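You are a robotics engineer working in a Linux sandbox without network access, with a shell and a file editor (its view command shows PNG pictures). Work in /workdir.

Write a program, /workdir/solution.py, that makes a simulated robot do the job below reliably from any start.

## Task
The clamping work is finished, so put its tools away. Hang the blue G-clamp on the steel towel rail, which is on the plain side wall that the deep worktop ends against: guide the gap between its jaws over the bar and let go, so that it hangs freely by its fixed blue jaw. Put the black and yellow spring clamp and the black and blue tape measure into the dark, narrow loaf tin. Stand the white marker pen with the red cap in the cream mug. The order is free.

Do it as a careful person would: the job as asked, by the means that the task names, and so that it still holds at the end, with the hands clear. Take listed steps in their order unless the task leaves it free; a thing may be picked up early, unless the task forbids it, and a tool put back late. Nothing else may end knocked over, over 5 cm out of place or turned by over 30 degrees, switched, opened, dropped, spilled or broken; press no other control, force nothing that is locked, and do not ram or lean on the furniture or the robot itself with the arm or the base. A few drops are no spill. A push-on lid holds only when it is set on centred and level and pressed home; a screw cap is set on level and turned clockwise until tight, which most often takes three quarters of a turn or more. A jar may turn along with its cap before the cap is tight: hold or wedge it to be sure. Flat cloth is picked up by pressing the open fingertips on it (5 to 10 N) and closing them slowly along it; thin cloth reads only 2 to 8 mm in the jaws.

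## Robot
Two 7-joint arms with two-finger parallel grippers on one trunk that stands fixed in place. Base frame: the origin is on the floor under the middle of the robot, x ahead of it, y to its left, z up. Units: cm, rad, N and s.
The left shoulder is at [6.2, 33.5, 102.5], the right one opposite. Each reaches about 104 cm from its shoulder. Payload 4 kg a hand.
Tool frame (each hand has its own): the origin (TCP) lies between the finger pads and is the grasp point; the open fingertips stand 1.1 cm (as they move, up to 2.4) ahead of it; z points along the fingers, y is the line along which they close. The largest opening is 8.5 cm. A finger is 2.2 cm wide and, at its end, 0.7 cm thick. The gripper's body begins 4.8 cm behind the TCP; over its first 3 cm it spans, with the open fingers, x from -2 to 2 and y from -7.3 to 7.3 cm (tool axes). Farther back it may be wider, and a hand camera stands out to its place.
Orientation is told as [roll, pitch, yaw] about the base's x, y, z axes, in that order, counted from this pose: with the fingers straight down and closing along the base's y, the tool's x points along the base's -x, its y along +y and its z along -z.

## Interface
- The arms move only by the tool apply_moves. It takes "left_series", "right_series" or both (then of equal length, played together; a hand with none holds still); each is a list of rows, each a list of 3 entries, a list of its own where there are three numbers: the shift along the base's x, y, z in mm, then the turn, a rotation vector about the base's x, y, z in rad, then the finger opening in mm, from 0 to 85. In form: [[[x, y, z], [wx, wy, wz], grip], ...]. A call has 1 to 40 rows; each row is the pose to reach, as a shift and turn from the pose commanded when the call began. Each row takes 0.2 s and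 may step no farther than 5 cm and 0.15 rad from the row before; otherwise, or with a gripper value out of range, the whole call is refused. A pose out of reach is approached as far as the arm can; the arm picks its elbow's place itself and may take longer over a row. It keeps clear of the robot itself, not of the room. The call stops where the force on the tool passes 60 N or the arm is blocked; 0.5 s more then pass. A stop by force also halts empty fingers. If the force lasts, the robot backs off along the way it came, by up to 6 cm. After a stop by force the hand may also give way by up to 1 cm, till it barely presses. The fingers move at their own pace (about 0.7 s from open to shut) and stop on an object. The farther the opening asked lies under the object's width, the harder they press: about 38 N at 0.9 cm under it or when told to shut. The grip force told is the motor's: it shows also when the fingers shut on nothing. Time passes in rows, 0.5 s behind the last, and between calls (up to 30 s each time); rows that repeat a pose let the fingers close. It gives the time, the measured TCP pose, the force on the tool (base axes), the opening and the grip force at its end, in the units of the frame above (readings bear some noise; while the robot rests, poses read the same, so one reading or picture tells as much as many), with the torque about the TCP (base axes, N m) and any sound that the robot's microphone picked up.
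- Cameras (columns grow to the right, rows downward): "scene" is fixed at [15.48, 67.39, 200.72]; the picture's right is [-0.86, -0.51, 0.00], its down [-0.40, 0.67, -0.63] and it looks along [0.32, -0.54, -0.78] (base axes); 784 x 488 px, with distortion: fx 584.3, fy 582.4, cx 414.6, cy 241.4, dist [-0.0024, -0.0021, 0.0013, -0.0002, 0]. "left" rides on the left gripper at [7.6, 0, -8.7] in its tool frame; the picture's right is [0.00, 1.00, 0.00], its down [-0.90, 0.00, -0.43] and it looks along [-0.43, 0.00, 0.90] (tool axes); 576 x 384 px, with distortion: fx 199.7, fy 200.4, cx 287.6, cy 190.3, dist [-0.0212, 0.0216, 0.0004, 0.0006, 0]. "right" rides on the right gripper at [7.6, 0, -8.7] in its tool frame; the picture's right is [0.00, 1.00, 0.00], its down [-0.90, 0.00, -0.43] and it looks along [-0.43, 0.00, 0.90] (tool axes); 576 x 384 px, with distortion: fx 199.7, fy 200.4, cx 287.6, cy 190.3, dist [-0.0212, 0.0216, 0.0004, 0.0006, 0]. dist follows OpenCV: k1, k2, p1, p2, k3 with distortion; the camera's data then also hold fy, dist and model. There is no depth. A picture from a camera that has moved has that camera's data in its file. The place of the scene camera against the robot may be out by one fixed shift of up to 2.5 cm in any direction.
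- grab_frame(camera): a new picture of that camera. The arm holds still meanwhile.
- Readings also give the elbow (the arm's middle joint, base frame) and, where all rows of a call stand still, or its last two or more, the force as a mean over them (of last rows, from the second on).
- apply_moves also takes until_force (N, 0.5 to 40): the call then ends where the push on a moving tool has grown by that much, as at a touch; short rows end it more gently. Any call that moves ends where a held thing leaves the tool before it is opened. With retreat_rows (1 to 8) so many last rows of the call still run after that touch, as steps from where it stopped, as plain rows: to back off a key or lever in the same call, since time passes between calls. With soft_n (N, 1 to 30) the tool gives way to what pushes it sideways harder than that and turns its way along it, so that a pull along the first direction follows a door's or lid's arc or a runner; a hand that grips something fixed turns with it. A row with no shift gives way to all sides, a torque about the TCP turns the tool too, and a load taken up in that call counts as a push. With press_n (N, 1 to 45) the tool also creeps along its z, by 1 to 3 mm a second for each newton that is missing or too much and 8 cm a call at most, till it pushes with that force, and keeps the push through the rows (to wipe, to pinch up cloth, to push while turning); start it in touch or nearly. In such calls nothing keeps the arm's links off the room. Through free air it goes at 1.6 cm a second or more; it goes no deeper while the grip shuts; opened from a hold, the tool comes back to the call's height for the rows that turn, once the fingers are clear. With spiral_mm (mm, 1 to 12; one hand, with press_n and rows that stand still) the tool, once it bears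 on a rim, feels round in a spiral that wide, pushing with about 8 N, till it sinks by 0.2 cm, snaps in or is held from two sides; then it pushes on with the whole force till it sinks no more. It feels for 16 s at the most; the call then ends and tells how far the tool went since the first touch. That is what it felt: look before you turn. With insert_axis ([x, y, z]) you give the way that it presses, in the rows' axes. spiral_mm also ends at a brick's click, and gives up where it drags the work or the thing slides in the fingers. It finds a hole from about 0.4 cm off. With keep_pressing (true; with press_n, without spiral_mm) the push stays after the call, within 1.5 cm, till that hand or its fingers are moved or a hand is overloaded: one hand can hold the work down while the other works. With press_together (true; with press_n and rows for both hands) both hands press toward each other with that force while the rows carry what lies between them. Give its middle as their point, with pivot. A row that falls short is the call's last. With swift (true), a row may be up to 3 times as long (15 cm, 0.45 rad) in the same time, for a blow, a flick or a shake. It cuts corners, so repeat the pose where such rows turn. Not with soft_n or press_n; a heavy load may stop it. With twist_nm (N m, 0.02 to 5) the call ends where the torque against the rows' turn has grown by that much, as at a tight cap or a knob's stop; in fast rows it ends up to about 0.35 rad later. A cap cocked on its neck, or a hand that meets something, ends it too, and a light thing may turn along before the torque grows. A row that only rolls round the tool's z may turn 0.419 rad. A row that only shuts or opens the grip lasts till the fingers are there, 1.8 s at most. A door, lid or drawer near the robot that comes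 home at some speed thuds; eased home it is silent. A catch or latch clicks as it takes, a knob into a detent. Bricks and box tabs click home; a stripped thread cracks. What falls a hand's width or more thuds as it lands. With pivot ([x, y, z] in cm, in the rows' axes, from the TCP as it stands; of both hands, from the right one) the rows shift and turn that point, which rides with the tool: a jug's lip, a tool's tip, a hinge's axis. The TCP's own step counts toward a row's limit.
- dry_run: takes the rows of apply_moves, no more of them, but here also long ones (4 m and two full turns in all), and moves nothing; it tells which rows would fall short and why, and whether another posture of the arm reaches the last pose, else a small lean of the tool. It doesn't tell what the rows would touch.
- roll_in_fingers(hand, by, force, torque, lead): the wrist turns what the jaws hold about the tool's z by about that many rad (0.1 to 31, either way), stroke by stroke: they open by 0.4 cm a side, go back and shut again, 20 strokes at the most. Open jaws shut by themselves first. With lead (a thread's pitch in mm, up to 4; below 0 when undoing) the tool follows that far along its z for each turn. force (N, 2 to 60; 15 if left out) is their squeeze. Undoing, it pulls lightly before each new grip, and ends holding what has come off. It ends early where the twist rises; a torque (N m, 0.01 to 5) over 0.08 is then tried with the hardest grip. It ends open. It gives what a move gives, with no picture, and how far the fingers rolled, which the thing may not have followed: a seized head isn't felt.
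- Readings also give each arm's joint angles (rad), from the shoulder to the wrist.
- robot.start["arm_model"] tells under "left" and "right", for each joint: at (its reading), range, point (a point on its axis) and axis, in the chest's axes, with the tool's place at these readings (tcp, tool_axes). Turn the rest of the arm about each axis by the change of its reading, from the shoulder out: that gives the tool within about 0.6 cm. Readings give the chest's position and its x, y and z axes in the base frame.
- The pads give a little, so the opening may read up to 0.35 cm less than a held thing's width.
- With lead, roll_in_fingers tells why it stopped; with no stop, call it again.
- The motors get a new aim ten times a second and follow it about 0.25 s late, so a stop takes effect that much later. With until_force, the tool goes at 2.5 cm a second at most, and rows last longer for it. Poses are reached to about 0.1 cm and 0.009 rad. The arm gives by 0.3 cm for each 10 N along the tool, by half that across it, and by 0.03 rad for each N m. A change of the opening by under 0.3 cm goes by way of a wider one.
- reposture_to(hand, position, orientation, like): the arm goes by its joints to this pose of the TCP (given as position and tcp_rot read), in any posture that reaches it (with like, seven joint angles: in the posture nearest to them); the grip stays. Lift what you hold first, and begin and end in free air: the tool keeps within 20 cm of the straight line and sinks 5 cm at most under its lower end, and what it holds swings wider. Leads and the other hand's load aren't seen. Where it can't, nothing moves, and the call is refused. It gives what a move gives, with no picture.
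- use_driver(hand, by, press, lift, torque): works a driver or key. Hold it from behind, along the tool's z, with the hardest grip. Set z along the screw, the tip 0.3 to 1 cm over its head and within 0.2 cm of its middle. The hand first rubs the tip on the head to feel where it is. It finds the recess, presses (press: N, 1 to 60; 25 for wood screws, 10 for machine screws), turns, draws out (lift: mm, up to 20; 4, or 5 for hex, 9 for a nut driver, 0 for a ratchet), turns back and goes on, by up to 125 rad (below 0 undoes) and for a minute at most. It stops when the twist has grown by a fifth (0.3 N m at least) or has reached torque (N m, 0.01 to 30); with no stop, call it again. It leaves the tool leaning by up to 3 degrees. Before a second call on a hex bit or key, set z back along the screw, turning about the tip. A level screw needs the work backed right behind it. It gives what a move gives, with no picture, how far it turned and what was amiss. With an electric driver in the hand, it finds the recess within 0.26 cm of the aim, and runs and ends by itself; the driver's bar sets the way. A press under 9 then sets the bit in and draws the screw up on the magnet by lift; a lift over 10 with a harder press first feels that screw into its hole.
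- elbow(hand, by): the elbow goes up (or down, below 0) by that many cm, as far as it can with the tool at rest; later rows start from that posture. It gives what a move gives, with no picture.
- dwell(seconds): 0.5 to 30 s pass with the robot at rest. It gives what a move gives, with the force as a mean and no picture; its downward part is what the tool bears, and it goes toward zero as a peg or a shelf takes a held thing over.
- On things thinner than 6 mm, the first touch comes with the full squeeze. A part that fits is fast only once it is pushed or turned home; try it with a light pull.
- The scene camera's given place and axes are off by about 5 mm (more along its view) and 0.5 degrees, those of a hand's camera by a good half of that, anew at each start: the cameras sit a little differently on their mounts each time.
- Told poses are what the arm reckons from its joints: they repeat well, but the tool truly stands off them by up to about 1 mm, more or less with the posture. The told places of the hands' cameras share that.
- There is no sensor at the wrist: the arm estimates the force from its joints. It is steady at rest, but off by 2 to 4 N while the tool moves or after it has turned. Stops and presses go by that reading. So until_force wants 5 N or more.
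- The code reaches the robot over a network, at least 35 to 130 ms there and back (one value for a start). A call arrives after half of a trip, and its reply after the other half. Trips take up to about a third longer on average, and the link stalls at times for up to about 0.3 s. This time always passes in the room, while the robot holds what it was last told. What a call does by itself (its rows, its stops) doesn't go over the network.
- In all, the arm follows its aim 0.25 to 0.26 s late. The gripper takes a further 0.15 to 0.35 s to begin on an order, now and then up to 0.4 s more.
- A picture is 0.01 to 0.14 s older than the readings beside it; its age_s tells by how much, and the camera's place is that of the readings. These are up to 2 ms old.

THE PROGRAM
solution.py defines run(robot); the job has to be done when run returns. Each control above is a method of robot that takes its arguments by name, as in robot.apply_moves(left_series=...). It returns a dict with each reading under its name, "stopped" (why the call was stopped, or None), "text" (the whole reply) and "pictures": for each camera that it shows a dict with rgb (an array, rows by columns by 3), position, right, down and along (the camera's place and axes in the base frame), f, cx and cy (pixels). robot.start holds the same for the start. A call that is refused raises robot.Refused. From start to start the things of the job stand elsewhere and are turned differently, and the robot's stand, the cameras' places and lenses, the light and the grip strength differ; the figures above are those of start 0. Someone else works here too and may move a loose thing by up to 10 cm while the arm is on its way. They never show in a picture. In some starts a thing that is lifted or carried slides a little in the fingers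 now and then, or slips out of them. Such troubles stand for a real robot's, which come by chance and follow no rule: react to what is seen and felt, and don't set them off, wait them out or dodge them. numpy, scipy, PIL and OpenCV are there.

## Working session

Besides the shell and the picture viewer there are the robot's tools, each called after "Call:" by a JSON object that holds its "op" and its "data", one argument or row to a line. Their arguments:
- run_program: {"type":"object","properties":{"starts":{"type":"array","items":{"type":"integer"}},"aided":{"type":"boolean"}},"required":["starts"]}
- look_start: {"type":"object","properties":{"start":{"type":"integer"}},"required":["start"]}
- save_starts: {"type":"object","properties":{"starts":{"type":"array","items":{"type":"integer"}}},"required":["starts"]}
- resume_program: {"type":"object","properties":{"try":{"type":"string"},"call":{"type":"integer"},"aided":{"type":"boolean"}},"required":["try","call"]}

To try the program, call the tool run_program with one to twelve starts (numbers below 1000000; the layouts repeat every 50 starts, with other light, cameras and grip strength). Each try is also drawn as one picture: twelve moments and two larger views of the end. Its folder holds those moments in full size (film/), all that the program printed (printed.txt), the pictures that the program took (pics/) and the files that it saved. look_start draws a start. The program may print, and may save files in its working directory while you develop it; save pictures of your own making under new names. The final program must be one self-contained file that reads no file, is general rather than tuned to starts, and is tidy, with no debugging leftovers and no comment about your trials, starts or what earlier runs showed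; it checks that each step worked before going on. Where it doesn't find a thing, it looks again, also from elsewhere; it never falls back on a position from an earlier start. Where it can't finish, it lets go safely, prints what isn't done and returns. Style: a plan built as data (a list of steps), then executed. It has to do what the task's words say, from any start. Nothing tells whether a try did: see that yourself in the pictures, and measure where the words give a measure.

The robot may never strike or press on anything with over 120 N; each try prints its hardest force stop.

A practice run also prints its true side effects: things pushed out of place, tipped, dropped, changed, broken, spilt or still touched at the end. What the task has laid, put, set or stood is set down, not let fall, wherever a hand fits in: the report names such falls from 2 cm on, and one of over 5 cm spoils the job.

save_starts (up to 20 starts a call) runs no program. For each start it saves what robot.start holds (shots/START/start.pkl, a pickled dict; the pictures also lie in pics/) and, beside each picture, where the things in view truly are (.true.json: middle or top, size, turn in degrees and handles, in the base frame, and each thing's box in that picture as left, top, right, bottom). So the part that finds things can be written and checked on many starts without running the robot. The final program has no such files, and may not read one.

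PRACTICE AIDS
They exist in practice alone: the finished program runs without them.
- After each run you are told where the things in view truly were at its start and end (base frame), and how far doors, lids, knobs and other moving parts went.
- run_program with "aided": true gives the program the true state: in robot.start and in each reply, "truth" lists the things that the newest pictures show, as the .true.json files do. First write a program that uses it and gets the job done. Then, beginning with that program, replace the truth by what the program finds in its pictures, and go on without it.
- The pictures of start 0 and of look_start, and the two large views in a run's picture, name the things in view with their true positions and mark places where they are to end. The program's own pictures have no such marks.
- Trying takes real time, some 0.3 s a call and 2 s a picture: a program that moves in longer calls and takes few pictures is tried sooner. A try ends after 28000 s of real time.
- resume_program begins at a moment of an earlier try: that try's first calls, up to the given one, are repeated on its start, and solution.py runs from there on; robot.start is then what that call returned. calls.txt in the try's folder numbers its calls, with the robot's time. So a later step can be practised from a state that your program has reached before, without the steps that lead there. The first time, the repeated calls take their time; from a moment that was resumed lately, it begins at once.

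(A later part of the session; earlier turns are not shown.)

```bash
cd /workdir && cat src/j_job.py
```

```text
# ------------------------------------------------------------------ the job

TOUCH = 9.0
DRAG_FORCE = 22.0
ATTEMPTS = 5
RAIL_LOOKS = [(48, (0, 0.8, 0.6)), (34, (0.3, 1, 0.1)), (32, (-0.3, 0.5, 1)), (36, (-0.3, 1, 0.4)), (36, (0.3, 0.7, 0.8))]
HOME_LOOKS = {RAIL: [(0.8, 1, 0.3), (-0.8, 1, 0.3)], TIN: [(0, 0, 1), (0.3, 0.2, 1)], MUG: [(0.4, 0, 1), (-0.4, 0, 1)]}
# How far beyond its reckoned place of rest a load is lowered, and how far before it a touch is taken for that place.
LANDINGS = {RAIL: (1.5, 1.3), TIN: (0.7, 1.5), MUG: (1.2, 2.5), SPARE_PLACE: (2.0, 5.0)}
SQUARE = np.array([(x, y, 0) for x in (-1, 0, 1) for y in (-1, 0, 1)], float)


class Job:
    """Carries out the steps of the plan."""

    def __init__(self, robot):
        self.rig, self.scene = Rig(robot), Scene()
        self.planner, self.eyes = Planner(self.rig, self.scene), Eyes(self.rig, self.scene)
        self.ways_out = {hand: [] for hand in HANDS}
        self.rough, self.landings = {}, []

    def carry_out(self, step):
        """Tries a step until it works, and tells whether it did."""
        for _ in range(ATTEMPTS):
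            try:
                for hand in HANDS:
                    self.withdraw(hand)
                step.action(self, *step.subjects)
                return True
            except Exception as setback:
                print(f"{step.title}: {setback}")
                if isinstance(setback, Dropped):
                    self.scene.last_seen[setback.name] = setback.pose
                if isinstance(setback, DeadEnd):
                    break
        return False

    # Moving

    def is_near(self, stroke):
        distance, angle = apart(self.rig.tool(stroke.hand), stroke.keys[0])
        return distance < 4 and angle < 0.25 and abs(self.rig.joints(stroke.hand) - stroke.posture).max() < 0.4

    def go(self, stroke):
        """Brings a hand to the beginning of a stroke."""
        if self.is_near(stroke):
            if max(np.array(apart(self.rig.tool(stroke.hand), stroke.keys[0])) * [1, 15]) > 0.3:
                self.rig.slide(stroke.hand, stroke.keys[:1])
            return
        route = self.planner.route(stroke.hand, stroke.posture)
        if route is None:
            raise Blocked(f"no free way was found for the {stroke.hand} arm")
        self.rig.swing(stroke.hand, route, stroke.keys[0])

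    def park(self, hand):
        """Parks an arm, and first the other one if that is in its way."""
        try:
            self.go(self.planner.parked[hand])
        except Blocked:
            self.go(self.planner.parked[other(hand)])
            self.go(self.planner.parked[hand])

    def open_free_hands(self):
        for hand in HANDS:
            if hand not in self.rig.loads:
                self.rig.set_grip(hand, WIDE_OPEN)

    def feel(self, hand, pose, leeway=0.5, step=1.0, touch=TOUCH):
        """Moves in where it may touch, noting the way out; a touch is welcome only within leeway of the pose."""
        self.ways_out[hand].insert(0, self.rig.tool(hand))
        touched = self.rig.slide(hand, [pose], step, touch)
        short = apart(self.rig.tool(hand), pose)[0]
        if touched and short > leeway:
            raise Setback(f"the {hand} hand met something {short:.1f} cm before its aim")
        return touched

    def withdraw(self, hand):
        """Takes a hand's way out; if that is cut short, its end is kept for one more try."""
        way = self.ways_out[hand]
        if way:
            self.ways_out[hand] = way[1:][-1:]
            self.rig.slide(hand, way, step=1.5)
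            self.ways_out[hand] = []

    def view(self, points, distance, direction, leeway=np.pi, **options):
        """Takes a picture of the points with the hand that is best placed for it, an empty one if possible."""
        self.open_free_hands()
        strokes = [self.planner.viewpoint(hand, points, distance, direction, leeway) for hand in HANDS]
        burdens = {hand: 0.8 + 0.4 * self.rig.weight(hand) for hand in self.rig.loads}
        stroke = min(filter(None, strokes), key=lambda stroke: stroke.cost + burdens.get(stroke.hand, 0), default=None)
        if stroke:
            self.go(stroke)
            return self.rig.look(stroke.hand, **options)

    # Finding things

    def survey(self):
        """Gets a rough idea of the room from the scene camera, with the arms in two places."""
        for _ in range(2):
            picture = self.rig.look("scene")
            self.eyes.scan(picture, WITHIN_REACH)
            if self.scene.rail is None:
                self.eyes.add_rail_view(picture, afresh=True)
            self.stand_clear()
        self.rough = dict(self.scene.poses)

    def look_round(self):
        """Seeks the rail with the hands' cameras, from the middle of the room outward."""
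        for heading in np.radians([-60, -110, -20, 60, 110, 20]):
            outward = turn(Z, heading)
            points = carry(shift(30, 0, 110) @ outward @ shift(55 * X), 15 * SQUARE)
            picture = self.view(points, 55, 0.8 * Z - outward[:3, 0], masking_loads=True)
            if picture and self.eyes.add_rail_view(picture, afresh=True):
                return
        raise Setback("the rail was not seen in any direction")

    def locate_rail(self):
        """Fixes the rail from three near views."""
        if not self.eyes.rail_views:
            self.look_round()
        good = 0
        for distance, direction in RAIL_LOOKS:
            picture = self.view(self.scene.landmarks(RAIL), distance, self.scene.rail[:3, :3] @ direction, masking_loads=True)
            if picture and self.eyes.add_rail_view(picture, afresh=good < 2):
                good += 1
            if good == 3:
                self.scene.doubted.discard(RAIL)
                return
        self.eyes.rail_views = []
        raise Setback("the hands' cameras did not bear out the place of the rail")

    def locate(self, name):
        """Fixes a resting thing from above, searching for it if it is not where it was thought to be."""
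        if name == RAIL:
            return self.locate_rail()
        self.scene.decoys, places = [], self.scene.search_places(name)
        for looks in range(12):
            if name not in self.scene.poses and (looks == 0 or self.scene.decoys):
                self.eyes.scan(self.rig.look("scene"), WITHIN_REACH)
            if name in self.scene.poses:
                place, picture = self.scene.poses[name][:2, 3], self.view(self.scene.landmarks(name), 32, Z, leeway=0.6)
                if picture is None or self.eyes.spot(name, picture).match < SURE:
                    self.scene.forget(name)
            else:
                place = places.pop(0)
                picture = self.view(np.r_[place, WORKTOP] + 12 * SQUARE, 42, Z)
            if picture:
                self.eyes.scan(picture, place + 28 * SQUARE[:, :2])
                if name in self.eyes.refresh(picture, whole=max(0.85 - 0.08 * looks, 0.55)) and self.identify(name, picture):
                    return
        raise DeadEnd(f"the {name} was not found")

    def identify(self, name, picture):
        """Whether what a picture shows from above is the thing; if that is unproven, a look from the side decides."""
        if name in self.scene.unproven:
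            pose = self.scene.poses[name]
            side = pose[:3, 1] * [1, 1, 0] * -np.sign(pose[:2, 1] @ pose[:2, 3])
            if self.eyes.is_genuine(name, [picture, self.view(self.scene.landmarks(name), 32, side + Z, leeway=0.5) or picture]):
                self.scene.prove(name)
            else:
                self.scene.forget(name)
        return name in self.scene.poses

    def make_sure_of(self, name):
        if name in self.scene.doubted or (name in SHAPES and name not in self.scene.poses):
            self.locate(name)

    def check_place(self, name, pictures, tolerance):
        """Makes sure that a thing still rests where it did, with the scene camera if the pictures do not show it."""
        stays = self.eyes.confirm(name, pictures, tolerance)
        if stays is None:
            stays = self.eyes.confirm(name, [self.rig.look("scene")], 2.2)
        if stays is False:
            self.scene.doubted.add(name)
            raise Setback(f"the {name} is no longer where it was")

    def locate_things(self):
        """Fixes every thing with a hand's camera, and learns from that how far the scene camera is out."""
        for name in sorted(SEEK_ORDER, key=lambda name: (name not in self.scene.poses, name != TIN)):
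            self.make_sure_of(name)
            errors = [self.scene.poses[each][:3, 3] - pose[:3, 3] for each, pose in self.rough.items()
                      if each in self.scene.poses and each not in self.scene.doubted]
            if len(errors) > 2:
                self.rig.scene_shift = np.median(errors, axis=0) * [1, 1, 0]
        if self.scene.rail is not None:
            self.scene.outline_bench()

    # Taking hold

    def hover(self, name, home, moves):
        """Brings a hand over a thing and looks, until the planned stroke fits what it sees."""
        for _ in range(4):
            stroke, load = self.planner.approach(name, home, moves)
            planned = self.scene.poses[name]
            self.park(other(stroke.hand))
            self.go(stroke)
            picture = self.rig.look(stroke.hand)
            self.eyes.refresh(picture, reach=35)
            sighting = self.eyes.spot(name, picture, CLEAR_LEAD)
            if sighting.match < SURE or sighting.visible < 0.5:
                self.locate(name)
                continue
            self.scene.move(name, sighting.pose)
            bound = slice(None if load else 4)
            stroke.keys[bound] = sighting.pose @ inverse(planned) @ stroke.keys[bound]
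            if displacement(SHAPES[name], planned, sighting.pose) < 2 and self.planner.still_clear(stroke, name):
                return stroke, load
        raise Setback(f"the {name} was never where the hand had aimed")

    def pinch(self, stroke, name):
        """Shuts the fingers, and opens them again if they do not stop at the thing's width."""
        self.rig.set_grip(stroke.hand, 0.0)
        width = self.rig.opening(stroke.hand)
        if not -0.75 < width - stroke.width < 0.6:
            self.rig.set_grip(stroke.hand, stroke.opening)
            raise Setback(f"the fingers shut to {width:.1f} cm where the {name} should be {stroke.width:.1f} cm wide")
        return width

    def fetch(self, name, home):
        """Picks a thing up from the worktop, after sliding it to a better place if need be."""
        for moves in range(8):
            self.make_sure_of(name)
            self.scene.doubted.add(name)
            self.open_free_hands()
            stroke, load = self.hover(name, home, moves)
            self.rig.set_grip(stroke.hand, stroke.opening)
            self.feel(stroke.hand, stroke.keys[1])
            self.check_place(name, [self.rig.look(stroke.hand)], 1.0)
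            if load:
                return self.lift(stroke, load)
            self.slide_thing(stroke, name)
        raise DeadEnd(f"the {name} could not be slid within easy reach")

    def slide_thing(self, stroke, name):
        """Pinches a thing, or hooks it with the shut fingers, and slides it along the worktop."""
        hand, (_, _, start, *way, _) = stroke.hand, stroke.keys
        self.scene.doubted.add(name)
        self.feel(hand, start, leeway=0.7, step=0.4)
        if stroke.opening:
            self.pinch(stroke, name)
        try:
            for pose in way:
                if self.rig.slide(hand, [pose], 1.0, DRAG_FORCE):
                    break
        finally:
            pose = self.scene.taken_from[name] = self.scene.poses[name]
            self.scene.move(name, shift((start - way[0])[2, 3] * Z) @ self.rig.tool(hand) @ inverse(start) @ pose)
            self.ways_out[hand] = [shift(4 * Z) @ self.rig.tool(hand), self.planner.above(hand, self.rig.tool(hand)[None])[0]]
            self.rig.set_grip(hand, stroke.opening)
        self.withdraw(hand)

    def lift(self, stroke, load):
        """Pinches a thing and raises it; it is laid down again if it turns in the fingers."""
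        name, hand, (_, _, grasp, *rising, high) = load.name, stroke.hand, stroke.keys
        self.planner.tried_holds[name].append((load.pose, stroke.width))
        self.feel(hand, grasp, leeway=0.7, step=0.4)
        width = self.pinch(stroke, name)
        self.scene.taken_from[name] = self.scene.poses.pop(name)
        self.rig.loads[hand] = load
        self.ways_out[hand] = [high]
        self.rig.slide(hand, rising, step=1.0)
        if abs(self.rig.opening(hand) - width) > 0.45:
            self.rig.slide(hand, rising[::-1] + [grasp], 1.0, TOUCH)
            del self.rig.loads[hand]
            self.rig.set_grip(hand, stroke.opening)
            raise Setback(f"the {name} turned in the fingers and was laid down again")
        self.withdraw(hand)

    def hand_over(self, giving, taking, load):
        """Passes a thing to the other hand, for a grasp that suits its home."""
        giver, taker = giving.hand, taking.hand
        name, planned = load.name, taking.keys[1] @ load.pose
        self.open_free_hands()
        self.go(giving)
        self.go(taking)
        self.eyes.fit_load(giver, [self.rig.look(hand) for hand in HANDS])
        if displacement(SHAPES[name], planned, self.rig.held(giver)) > 3:
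            raise Setback(f"the {name} has shifted in the fingers")
        before, grasp = self.rig.held(giver) @ inverse(planned) @ taking.keys
        self.rig.set_grip(taker, taking.opening)
        self.feel(taker, before)
        self.feel(taker, grasp, leeway=0.8)
        self.pinch(taking, name)
        self.rig.loads = {taker: load}
        self.ways_out = {taker: [], giver: [giving.keys[1]]}
        self.rig.set_grip(giver, giving.opening)
        self.withdraw(giver)

    # Putting down

    def plan_delivery(self, home):
        """The stroke that takes the load home, after passing it between the hands where that is better."""
        for passes_left in (2, 1, 0):
            hand, = self.rig.loads
            self.park(other(hand))
            self.eyes.fit_load(hand, [self.rig.look(hand)])
            stroke = self.planner.place(hand, home)
            limit = stroke.cost if stroke else np.inf
            passing = self.planner.handover(hand, home, limit, last=passes_left == 1) if passes_left and limit > HANDOVER_COST + 1.5 else None
            if not passing:
                break
            self.hand_over(*passing)
        if not stroke:
            raise DeadEnd(f"the {hand} hand has no way to the {home} in this grasp")
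        return stroke

    def post_watcher(self, stroke, home):
        """Has the free hand look across the plane in which the load can slip, at the load and its home."""
        watcher, load = other(stroke.hand), self.rig.loads[stroke.hand]
        points = np.vstack([carry(self.rig.held(stroke.hand), SHAPES[load.name].middles[::2]), self.scene.landmarks(home)])
        across = stroke.keys[0][:3, 1] * [1, 1, 0]
        across *= np.sign(across @ (self.rig.arms[watcher].shoulder - points.mean(axis=0)))
        self.open_free_hands()
        post = self.planner.viewpoint(watcher, points, 36, across + 0.9 * Z, beside=stroke)
        if post:
            self.go(post)

    def line_up(self, stroke, home):
        """Brings the load before its home and corrects its aim by what the cameras show there."""
        hand = stroke.hand
        self.go(stroke)
        if home in SHAPES:
            self.post_watcher(stroke, home)
        for _ in range(4):
            pictures = [self.rig.look(each) for each in HANDS]
            self.eyes.fit_load(hand, pictures)
            if home in SHAPES:
                self.check_place(home, pictures, 1.2)
            stroke = self.planner.place(hand, home, stroke)
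            if not stroke:
                raise Setback(f"the {hand} hand has no way to the {home} any more")
            arrived = self.is_near(stroke)
            self.go(stroke)
            if arrived:
                return stroke
        raise Setback("the load kept shifting in the fingers")

    def let_go(self, stroke, home):
        """Lowers the load until it is borne, opens the fingers and draws the hand back."""
        hand, (_, entry, low, rest, back, away) = stroke.hand, stroke.keys
        name, (beyond, early) = self.rig.loads[hand].name, LANDINGS[home]
        early += 0.6 * self.landings.count(name) * (home != RAIL)
        self.landings.append(name)
        self.scene.doubted.add(home)
        self.feel(hand, entry)
        self.feel(hand, low)
        borne = self.feel(hand, shift(-beyond * Z) @ rest, leeway=beyond + early, step=0.2, touch=6.0)
        if home == RAIL and not borne:
            raise Setback("the rail did not take the clamp's weight")
        if home in SHAPES:
            self.check_place(home, [self.rig.look(each) for each in HANDS], 2.0)
        self.scene.doubted.discard(home)
        self.scene.poses[name] = self.scene.last_seen[name] = self.rig.held(hand)
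        self.scene.homes[name] = home
        del self.rig.loads[hand]
        self.ways_out[hand] = [self.rig.tool(hand) @ inverse(rest) @ back, away]
        self.rig.set_grip(hand, stroke.opening)
        self.withdraw(hand)

    def deliver(self, home):
        self.let_go(self.line_up(self.plan_delivery(home), home), home)

    def is_home(self, name, home):
        """Looks whether a thing that was last seen near its home is there, from a second side if need be."""
        frame = self.scene.rail if home == RAIL else self.scene.poses[home]
        if name in self.scene.last_seen and cdist([self.scene.last_seen[name][:2, 3]], self.scene.landmarks(home)[:, :2]).min() < 11:
            for direction in HOME_LOOKS[home]:
                points = self.scene.landmarks(name if home == RAIL and name in self.scene.poses else home)
                picture = self.view(points, 30, frame[:3, :3] @ direction)
                if self.eyes.at_home(name, home, picture or self.rig.look("scene")):
                    return True
        self.scene.forget(name)
        return False

    # The steps of the plan

    def put_away(self, name, home):
        self.make_sure_of(home)
        if not self.rig.loads:
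            resting = name in self.scene.poses and name not in self.scene.homes and not self.scene.lies_in(name, home)
            if not resting and self.is_home(name, home):
                return
            self.fetch(name, home)
        self.deliver(home)
        if not self.is_home(name, home):
            raise Setback(f"the pictures do not show the {name} at the {home}")

    def empty_hands(self):
        """Sets down what is still held, where it was taken from."""
        for name in [load.name for load in self.rig.loads.values()]:
            self.deliver(SPARE_PLACE)
            self.scene.forget(name)

    def stand_clear(self):
        for hand in HANDS:
            self.park(hand)


@dataclass
class Step:
    title: str
    action: callable
    subjects: tuple = ()


PLAN = [
    Step("survey the room", Job.survey),
    Step("locate the towel rail", Job.locate_rail),
    Step("locate the things on the worktop", Job.locate_things),
    Step("put the spring clamp into the loaf tin", Job.put_away, (SPRING_CLAMP, TIN)),
    Step("put the tape measure into the loaf tin", Job.put_away, (TAPE, TIN)),
    Step("stand the marker pen in the mug", Job.put_away, (MARKER, MUG)),
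    Step("hang the G-clamp on the towel rail", Job.put_away, (G_CLAMP, RAIL)),
    Step("take the hands clear", Job.stand_clear),
]
LET_GO_SAFELY = Step("set down what is held", Job.empty_hands)


def run(robot):
    job, waiting = Job(robot), PLAN
    for _ in range(3):
        failed = []
        for step in waiting:
            if not job.carry_out(step):
                failed.append(step)
                if not job.carry_out(LET_GO_SAFELY):
                    print("Not done:", "; ".join(each.title for each in [LET_GO_SAFELY] + waiting[waiting.index(step):]))
                    return
        if not failed:
            print("All the tools are put away.")
            return
        waiting = [step for step in PLAN if step in failed or step is PLAN[-1]]
    print("Not done:", "; ".join(step.title for step in failed))
```

```bash
cd /workdir && awk 'length>120' src/*.py | wc -l; python -c "import black" 2>&1; python -c "import yapf" 2>&1; python -c "import autopep8" 2>&1; python -c "import pyflakes" 2>&1; cat ed.py; cat dev_hooks.py; awk 'length>120 {print FILENAME":"FNR":"$0}' src/*.py | sed 's/^src\///'
```

```text
88
Traceback (most recent call last):
  File "<string>", line 1, in <module>
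    import black
ModuleNotFoundError: No module named 'black'
Traceback (most recent call last):
  File "<string>", line 1, in <module>
    import yapf
ModuleNotFoundError: No module named 'yapf'
Traceback (most recent call last):
  File "<string>", line 1, in <module>
    import autopep8
ModuleNotFoundError: No module named 'autopep8'
Traceback (most recent call last):
  File "<string>", line 1, in <module>
    import pyflakes
ModuleNotFoundError: No module named 'pyflakes'
def sub(p,*pairs):
    s=open(p).read()
    for a,b in pairs:
        assert a in s,(p,a)
        s=s.replace(a,b)
    open(p,'w').write(s)
def cut(p,a,b,new):
    s=open(p).read(); i=s.index(a); j=s.index(b,i) if b else len(s); open(p,'w').write(s[:i]+new+s[j:])


# ===== development hooks (not part of the final program) =====
import pickle as _pickle, time as _time, functools as _ft
np.set_printoptions(precision=2, suppress=True, linewidth=200)
_D = dict(n=0, log=open("trace.txt", "w"), recs=[], job=None)
def _say(*a):
    t = _D["job"].rig.readings.get("time_s", 0) if _D["job"] else 0
    print("%6.1f" % t, "%3d" % _time.process_time(), *a, file=_D["log"], flush=True)
def _ps(P):
    return "None" if P is None else "(%.1f %.1f %.1f y%d)" % (*P[:3, 3], np.degrees(yaw_of(P)))
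def _ss(s):
    return "%s m%.2f v%.2f o%.2f" % (_ps(s.pose), s.match, s.visible, s.outline)
def _hook(cls, name, after=None, before=None):
    f = getattr(cls, name)
    @_ft.wraps(f)
    def g(self, *a, **k):
        if before: before(self, *a, **k)
        r = f(self, *a, **k)
        try:
            if after: after(self, r, *a, **k)
        except Exception as e: _say("hook error", name, repr(e))
        return r
    setattr(cls, name, g)
def _state(job):
    return dict(poses=dict(job.scene.poses), homes=dict(job.scene.homes), rail=job.scene.rail, shift=job.rig.scene_shift.copy(),
                loads={h: (l.name, l.pose.copy()) for h, l in job.rig.loads.items()}, bites={h: l.bite for h, l in job.rig.loads.items()},
                readings={k: v for k, v in job.rig.readings.items() if k not in ("pictures", "arm_model", "text")})
def _dump():
    _pickle.dump(_D["recs"], open("recs.pkl", "wb"))
def _looked(rig, picture, camera, **k):
    if _D["recs"]: _D["recs"][-1]["after"] = _state(_D["job"])
    picture.tag = "#%d%s" % (len(_D["recs"]), camera[0])
    _D["recs"].append(dict(camera=camera, before=_state(_D["job"]), options=k, truth=_D.get("truth")))
    _say("look", picture.tag, picture.eye.round(0)); _dump()
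class _Spy:
    def __init__(s, robot): s._r = robot
    def __getattr__(s, n): return getattr(s._r, n)
    def reposture_to(s, **k):
        try: return s._r.reposture_to(**k)
        except s._r.Refused:
            rig = _D["job"].rig; _say("REFUSED", k["hand"], "from", rig.joints(k["hand"]).tolist(), "to", np.round(k["like"], 2).tolist(), "other", rig.joints(other(k["hand"])).tolist()); raise
    def dwell(s, **k):
        _say("   dwell after:", (_D["job"].rig.readings.get("stopped") or "")[:200]); return s._r.dwell(**k)
    def grab_frame(s, **k):
        r = s._r.grab_frame(**k); _D["truth"] = r.get("truth"); return r
_hook(Job, "__init__", before=lambda s, robot: None, after=lambda s, r, robot: (_D.update(job=s), _pickle.dump({k: v for k, v in robot.start.items() if k != "pictures"}, open("start.pkl", "wb"))))
_hook(Rig, "look", _looked)
def _called(rig, r, control, **k):
    h = k.get("hand") or ("left" if "left_series" in k else "right")
    _say("  ", control[:6], h[0], _ps(rig.tool(h)), "w%.2f/%d" % (rig.opening(h), rig.readings[h + "_gripper_force"]), "F", rig.force(h).round(0), (rig.readings.get("stopped") or "")[:90],
         rig.readings.get("sound") or rig.readings.get("sounds") or "")
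_hook(Rig, "_call", _called)
_hook(Eyes, "spot", lambda e, r, name, p, *a: _say("   spot", p.tag, name, _ss(r), "d%.2f" % (displacement(SHAPES[name], e.scene.poses[name], r.pose))))
_hook(Eyes, "scan", lambda e, r, p, pl: _say("   scan", p.tag, *[n[:2] + _ps(P) for n, P in e.scene.poses.items()]))
_hook(Eyes, "confirm", lambda e, r, name, ps, t: _say("   confirm", *[p.tag for p in ps], name, r))
def _hold(G):
    g = inverse(G); return "at%s z%s y%s" % ((g[:3, 3] + 1.5 * g[:3, 2]).round(1), g[:3, 2].round(2), g[:3, 1].round(2))
_hook(Eyes, "fit_load", lambda e, r, h, ps: _say("   fit_load", *[p.tag for p in ps], "d%.2f" % displacement(SHAPES[e.rig.loads[h].name], _D["was"], e.rig.loads[h].pose), _hold(e.rig.loads[h].pose)), before=lambda e, h, ps: _D.update(was=e.rig.loads[h].pose))
_hook(Eyes, "add_rail_view", lambda e, r, p, afresh: _say("   rail", p.tag, r, _ps(e.scene.rail), max(_D.pop("sups", [[0]]), key=sum)))
_hook(Eyes, "at_home", lambda e, r, n, h, p: _say("   at_home", p.tag, n, r, _ps(e.scene.poses.get(n)), _D.get("judged")))
_hook(Patch, "judge", lambda s, r, pose: _D.update(judged=_ss(r)))
_fr = fit_rail
def fit_rail(views, pose):
    r = _fr(views, pose); _D.setdefault("sups", []).append(np.round(r[1], 2)); return r
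def _st(s):
    return "None" if not s else "%s c%.1f lean%d w%.1f" % (s.hand, s.cost, np.degrees(np.arccos(np.clip(-s.keys[min(3, len(s.keys) - 1)][2, 2], -1, 1))), s.width)
_hook(Planner, "pick", lambda p, r, n, *a: _say("   best grasp", n, _st(r[0])))
_hook(Planner, "approach", lambda p, r, n, *a: _say("PICK", n, _st(r[0]), _hold(r[1].pose), 'bite%.2f' % r[1].bite) if r[1] else
      _say("TURN" if r[0].width > 0 else "DRAG", n, _st(r[0]), "from", _ps(p.scene.poses[n]), "to", _ps(r[0].keys[-2] @ inverse(r[0].keys[2]) @ p.scene.poses[n]), "tip", (inverse(p.scene.poses[n]) @ r[0].keys[2] @ shift(0, 0, fingertip(0)))[:3, 3].round(1)))
_hook(Planner, "place", lambda p, r, h, home, *a: _say("PLACE", home, _st(r), _ps(r.keys[3] @ p.rig.loads[h].pose) if r else ""))
_hook(Planner, "handover", lambda p, r, *a, **k: _say("HANDOVER", _hold(r[2].pose) if r else None))
_hook(Planner, "viewpoint", lambda p, r, h, *a, **k: _say("   viewpoint", h, _st(r)))
_hook(Job, "carry_out", before=lambda j, step: _say("=====", step.title), after=lambda j, r, step: _say("=====", r))
_print = print
def print(*a, **k):
    _print(*a, **k)
    if "file" not in k:
        _say("!!!!!", *a)
        import sys, traceback
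        if sys.exc_info()[0] and not issubclass(sys.exc_info()[0], Setback): _say("BUG", traceback.format_exc())
_run = run
def run(robot):
    try:
        _run(_Spy(robot))
    finally:
        if _D["recs"]: _D["recs"][-1]["after"] = _state(_D["job"])
        _dump()
        _print("sim time %.0f" % _D["job"].rig.readings["time_s"], "pictures", len(_D["recs"]))
a_geometry.py:175:        return (cdist(points.reshape(-1, 3), self.balls[:, :3]) - self.balls[:, 3]).min(axis=1).reshape(points.shape[:-1])
a_geometry.py:208:        blocked |= (distance > radius + 2) & (along > 0) & (along < lengths) & (distance ** 2 - along ** 2 < radius ** 2)
b_robot.py:24:    return np.array([[inner, tip], [inner + 2.5, tip - 5.1], [3.06 + 3.17 * np.cos(swing), 3.17 * np.sin(swing) - 8.35]])
c_shapes.py:70:        points = np.vstack([self.corners, self.middles] + [(part.corners + middle) / 2 for part, middle in zip(self.parts, self.middles)])
c_shapes.py:94:    return Shape(parts, "blue", [shift(0, 0, 1.05) @ turn(X, roll) for roll in (-0.1, np.pi + 0.1)], sites, weight=7.0, balance=(1.0, 0.5, 0))
c_shapes.py:114:             rod("blue", (-0.2, -1.7, 0.1), (-0.2, -1.5, 0.1), 5.2), rod("blue", (-0.2, 1.5, 0.1), (-0.2, 1.7, 0.1), 5.2),
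c_shapes.py:116:             rod("", (-2.1, -1.8, 0.1), (1.7, -1.8, 0.1), 0.1, 2.3), rod("", (-1.2, 1.9, 0.4), (0.8, 1.9, 0.4), 0.1, 4.4)]
c_shapes.py:134:        return [(sx * (x - a), sy * (y - b), z) for sx in (-1, 1) for sy in (-1, 1) for a, b in ((0, 1), (0.3, 0.3), (1, 0))]
c_shapes.py:136:    parts = [block("dark", outline(10.7, 4.8, 0) + outline(12.35, 6.4, 6.9)), block("dark hollow", outline(11.6, 5.65, 7))]
d_vision.py:120:            self.known[outline] &= [colour.replace("hollow", "dark") not in neighbour.colours for colour in shape.colours]
d_vision.py:159:        """The sighting of the thing at a pose. A crisp outline makes up for some of the colour that an edge-on view lacks."""
d_vision.py:168:        return Sighting(pose, max(match, min(outline, 1.5 * match)), np.average(visible / areas, weights=self.weights), outline)
d_vision.py:182:        return sum(cv2.filter2D(shown[..., i], -1, stencil[..., i], anchor=(int(self.middle - left), int(self.middle - top)))
d_vision.py:208:    return Patch(picture, shape, facing(middle, middle - picture.eye, picture.axes[:, 0]), half, min(5.0, 100 / half), others)
d_vision.py:231:    best = patch.judge(grounded(max((polish(score, seed, shift(middle), [0, 1, 3, 4, 5]) for seed in seeds), key=score)))
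d_vision.py:232:    return best if best.rank > sighting.rank + 0.06 and np.linalg.norm((best.pose - sighting.pose)[2, :3]) > 0.25 else sighting
e_rail.py:42:        segments = segments[(self.free[row, column] > 0) & (np.linalg.norm(segments[:, 0] - segments[:, 1], axis=1) > 15)]
e_rail.py:77:        edges = [view.picture.sample(each, carry(pose[None], RAIL_LINE))[..., 0].mean() for view, each in zip(views, layers)]
f_rig.py:58:        return Cluster(np.vstack([self.arms[hand].balls(self.joints(hand)), carry_balls(self.tool(hand), self.burden(hand))]))
f_rig.py:68:            balls += [carry_balls(self.held(hand), SHAPES[load.name].balls + [0, 0, 0, 0.7]) for hand, load in self.loads.items()]
f_rig.py:98:        rows = [[(10 * offset).tolist(), vector.tolist(), 10 * self.grips[hand]] for offset, vector in zip(offsets, vectors)]
g_scene.py:39:        return [(SHAPES[each], pose) for each, pose in self.poses.items() if name not in (each, self.homes.get(each, ""))]
g_scene.py:69:        return home in SHAPES and SHAPES[home].parts[0].box.at(self.poses[home]).distance(self.poses[name][:3, 3] + Z) < 0
g_scene.py:72:        """Takes a thing for missing; if it was unproven, its first and last place are taken for those of look-alikes."""
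g_scene.py:82:        """Sets the bench's frame (on the worktop, level with the foremost thing, x to the back) and the free lane in it.
g_scene.py:99:        return [box.at(self.rail) for box in [Box(shift(0, -RAIL_DEPTH - 50, 0), (300, 50, 300))] + [part.box for part in parts]]
g_scene.py:103:        solids = TRUNK + self.fittings() + [Box(shift(0, 0, WORKTOP - 50), (300, 300, 50)), Box(shift(-75, 0, 100), (50, 300, 200))]
g_scene.py:126:        useful = (clearance(poses, SHAPES[name].balls, self.solids(name)) > 0) & ((inverse(self.bench) @ poses)[:, 0, 3] < 9)
g_scene.py:136:        motions = shift(balance + shares[:, None] * offsets[:, None]) @ turn(Z, shares * yaws[:, None]) @ shift(-balance)
g_scene.py:147:        if np.hypot(place[0] - 6, abs(place[1]) - 33) > 110 or any(np.linalg.norm(place - decoy) < 7 for decoy in self.decoys):
g_scene.py:155:        return sorted([origin, *WITHIN_REACH], key=lambda place: (not self.is_plausible(place), np.linalg.norm(place - origin)))
g_scene.py:170:            along, skew, seat = combinations(np.arange(-18, 18.1, 0.75), np.radians(np.arange(-50, 51, 20)), [-1.5, 0, 1])
g_scene.py:173:            return self.rail @ shift(along[:, None] * X) @ turn(Z, skew) @ turn(Y, -np.pi / 2) @ turn(Z, -swing) @ shift(-hooks)
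g_scene.py:175:        rim = shift(self.poses[MUG][:3, 3]) @ turn(Z, yaw) @ shift(out[:, None] * X + MUG_RIM * Z) @ turn(Y, lean - np.pi / 2)
g_scene.py:183:        seated = shift(along[:, None] * X) @ turn(Y, lean) @ turn(X, tip) @ turn(Z, skew) @ turn(Y, -np.pi / 2) @ shift(-seats)
g_scene.py:186:        ways = self.rail @ shift(along[:, None, None] * X) @ turn(X, tip)[:, None] @ shift(offsets) @ turn(X, -tip)[:, None]
g_scene.py:200:        rest, yaw, a, b = combinations(range(len(shape.rests)), yaws, np.radians(np.arange(-45, 46, 9)), np.radians(np.arange(-24, 25, 12)))
g_scene.py:221:            corners, layer = carry(inverse(self.poses[TIN]) @ self.poses[name], SHAPES[name].corners), np.zeros_like(relief)
g_scene.py:222:            cv2.fillConvexPoly(layer, cv2.convexHull(((corners[:, :2] + 20) * scale).astype(np.int32)), corners[:, 2].max())
g_scene.py:235:            columns, rows = (np.round((points[:, i] + offset[:, None] + 20) * scale).astype(int) for i, offset in enumerate((x, y)))
g_scene.py:238:            cost = tilt + (0.6 + 0.3 * drop) * drop + 0.15 * (roomy_z - z) + 0.15 * np.maximum(10.3 - abs(x) - abs(points[:, 0]).max(), 0)
h_planner.py:61:    return clearance(tools[:, None] @ shift(-np.arange(0, 6, 0.7)[:, None] * Z), balls, shape.solids(np.eye(4)), 1.0).min(axis=1)
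h_planner.py:72:        rows += [(tool, site.width, site.bite, site.cost + 0.5 * max(0.6 - room, 0)) for tool, room in zip(tools, free) if room > 0.15]
h_planner.py:78:    a, b = ([carry_balls(tool, hand_balls(opening)) for tool, opening in zip(each.tools, each.openings)] for each in (first, second))
h_planner.py:86:    Only edges that come into question are worked out. The others count as ever dearer, except among the first, familiar nodes.
h_planner.py:90:        before, path = dijkstra(costs * (1 + caution * (strange & ~checked)), indices=0, return_predecessors=True)[1], [1]
h_planner.py:121:    """Many possible strokes: their costs so far, the widths and the weight that they pinch, and a way to get their key poses."""
h_planner.py:137:        self.parked = {hand: Stroke(hand, arm.chain(PARKED[None])[2], PARKED, WIDE_OPEN) for hand, arm in rig.arms.items()}
h_planner.py:193:                    (finger_balls(opening_for(width)), self.scene.fittings() + solids, 0.0, options.widths[batch] == width)
h_planner.py:196:                free[chosen] = np.minimum(free[chosen], clearance(steps[chosen], balls, against, 2.2).min(axis=1) - spare)
h_planner.py:216:        room = min(gap(arm.links(places), arm.RADII, solids).min(), arm.own_gap(places, poses, self.rig.burden(hand)).min())
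h_planner.py:230:        return next((stroke for stroke in islice(strokes, 7) if self.route(hand, stroke.posture, rounds=1) is not None), None)
h_planner.py:233:        """Grasps from above with the fingertips no lower than the worktop: their tool poses, and how each holds the thing."""
h_planner.py:236:        index, roll = combinations(np.flatnonzero((tools[:, 2, 2] < -0.55) & (abs(tools[:, 2, 1]) < 0.3)), np.radians(np.arange(-24, 25, 6)))
h_planner.py:242:                              - (opening / 2 + 0.7) * abs(tools[:, 2, 1]) for opening in (grasps.widths, grasps.openings)])
h_planner.py:245:        tips = tools[:, 2, 3] + fingertip(grasps.widths) * tools[:, 2, 2] + np.outer([-0.5, 0.5], grasps.widths * tools[:, 2, 1])
h_planner.py:260:        Where its weight would twist it, it is reared up on its far end. A shallow hold does not carry a heavy thing safely.
h_planner.py:272:        holds.costs += strain + 2 * np.maximum(strain - 1.2, 0) + 0.8 * rear + 0.13 * shape.weight ** 2 * ramp(holds.bites, 0.75, 0.62)
h_planner.py:276:        """Strokes that pinch a thing and lift it, away from the edge if there is room. The worktop shares the weight at first."""
h_planner.py:341:                direct[each], grasps.costs + self._passing_costs(name, grasps, direct[other(each)]).min(axis=1)) for each in HANDS}
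h_planner.py:347:            return holds.costs + self._passing_costs(name, holds, np.minimum(*self._onward_costs(other(hand), name, home))).min(axis=1)
h_planner.py:358:            rated.append((hand, options, holds, postures, np.argsort(holds.costs)[:min(120, np.isfinite(holds.costs).sum())]))
h_planner.py:385:        room = np.array([clearance(shift(each * direction) @ tools, fingers, shape.solids(pose), 1.0) for each in range(4)])
h_planner.py:393:        return np.min([np.linalg.norm((poses[..., :3, 3] - arm.shoulder)[..., :2], axis=-1) for arm in self.rig.arms.values()], axis=0)
h_planner.py:402:            options = self._pick_options(hand, name, motions[motion, None] @ liftings[hold], replace(holds, costs=totals)[hold])
h_planner.py:407:        """Strokes that pinch a thing and slide it to where it can be picked for less than the limit, or a step toward there."""
h_planner.py:418:        onward, either = 3 * np.maximum(gains, near @ gains / near.sum(axis=1).max(initial=1)), np.hstack(list(pinching.values())) / 2
h_planner.py:421:            onward = np.minimum(onward, step + (either + (either + onward[:, None]).min(axis=0, initial=np.inf)).min(axis=1))
h_planner.py:463:        """The best stroke that brings what the hand holds home, if there is one; a begun one is given up only for good reason."""
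h_planner.py:501:        """Strokes in which the giver offers its load and the taker grasps it, well placed for the stroke that follows."""
h_planner.py:508:        totals = grasps[giver].frailty(SHAPES[name]) * (0.02 * distance + 0.5 * angle + self.scene.exposure(poses, caution=10))
h_planner.py:513:            totals += 2 * self._risk(name, grasps[hand], poses) + 0.05 * np.maximum(15 - wrists[:, 0, 1] * np.sign(arm.shoulder[1]), 0)
h_planner.py:566:        options = Options(costs, np.full(count, self.rig.opening(hand)), self.rig.weight(hand), lambda batch: tools[batch, None])
h_planner.py:609:                            for each in (self.waypoints[hand], self._postures_near(hand, ends if path is None else path)))
h_planner.py:626:        """Random postures about a way: drawn toward the open air, to just above its start or to just above and short of its end.
h_planner.py:641:        poses[1::10] = shift(self.random.normal(8 * Z, 4, (count // 10, 3))) @ last @ shift(self.random.uniform(-20, 6, (count // 10, 1)).clip(max=0) * Z)
i_eyes.py:52:        whole is the share that has to show of a thing in doubt. A poorer view counts only where it shows that a thing has been moved.
i_eyes.py:63:            moved = displacement(SHAPES[name], pose, sighting.pose) > 3 and sighting.refutes(self.expected(name, picture))
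i_eyes.py:97:        """Finds how a held thing sits in the fingers. It can slide and turn between the pads; a heavy one can also twist them."""
j_job.py:8:RAIL_LOOKS = [(48, (0, 0.8, 0.6)), (34, (0.3, 1, 0.1)), (32, (-0.3, 0.5, 1)), (36, (-0.3, 1, 0.4)), (36, (0.3, 0.7, 0.8))]
j_job.py:125:            picture = self.view(self.scene.landmarks(RAIL), distance, self.scene.rail[:3, :3] @ direction, masking_loads=True)
j_job.py:151:                if name in self.eyes.refresh(picture, whole=max(0.85 - 0.08 * looks, 0.55)) and self.identify(name, picture):
j_job.py:160:            if self.eyes.is_genuine(name, [picture, self.view(self.scene.landmarks(name), 32, side + Z, leeway=0.5) or picture]):
j_job.py:250:            self.ways_out[hand] = [shift(4 * Z) @ self.rig.tool(hand), self.planner.above(hand, self.rig.tool(hand)[None])[0]]
j_job.py:301:            passing = self.planner.handover(hand, home, limit, last=passes_left == 1) if passes_left and limit > HANDOVER_COST + 1.5 else None
j_job.py:312:        points = np.vstack([carry(self.rig.held(stroke.hand), SHAPES[load.name].middles[::2]), self.scene.landmarks(home)])
j_job.py:368:        if name in self.scene.last_seen and cdist([self.scene.last_seen[name][:2, 3]], self.scene.landmarks(home)[:, :2]).min() < 11:
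j_job.py:429:                    print("Not done:", "; ".join(each.title for each in [LET_GO_SAFELY] + waiting[waiting.index(step):]))
```

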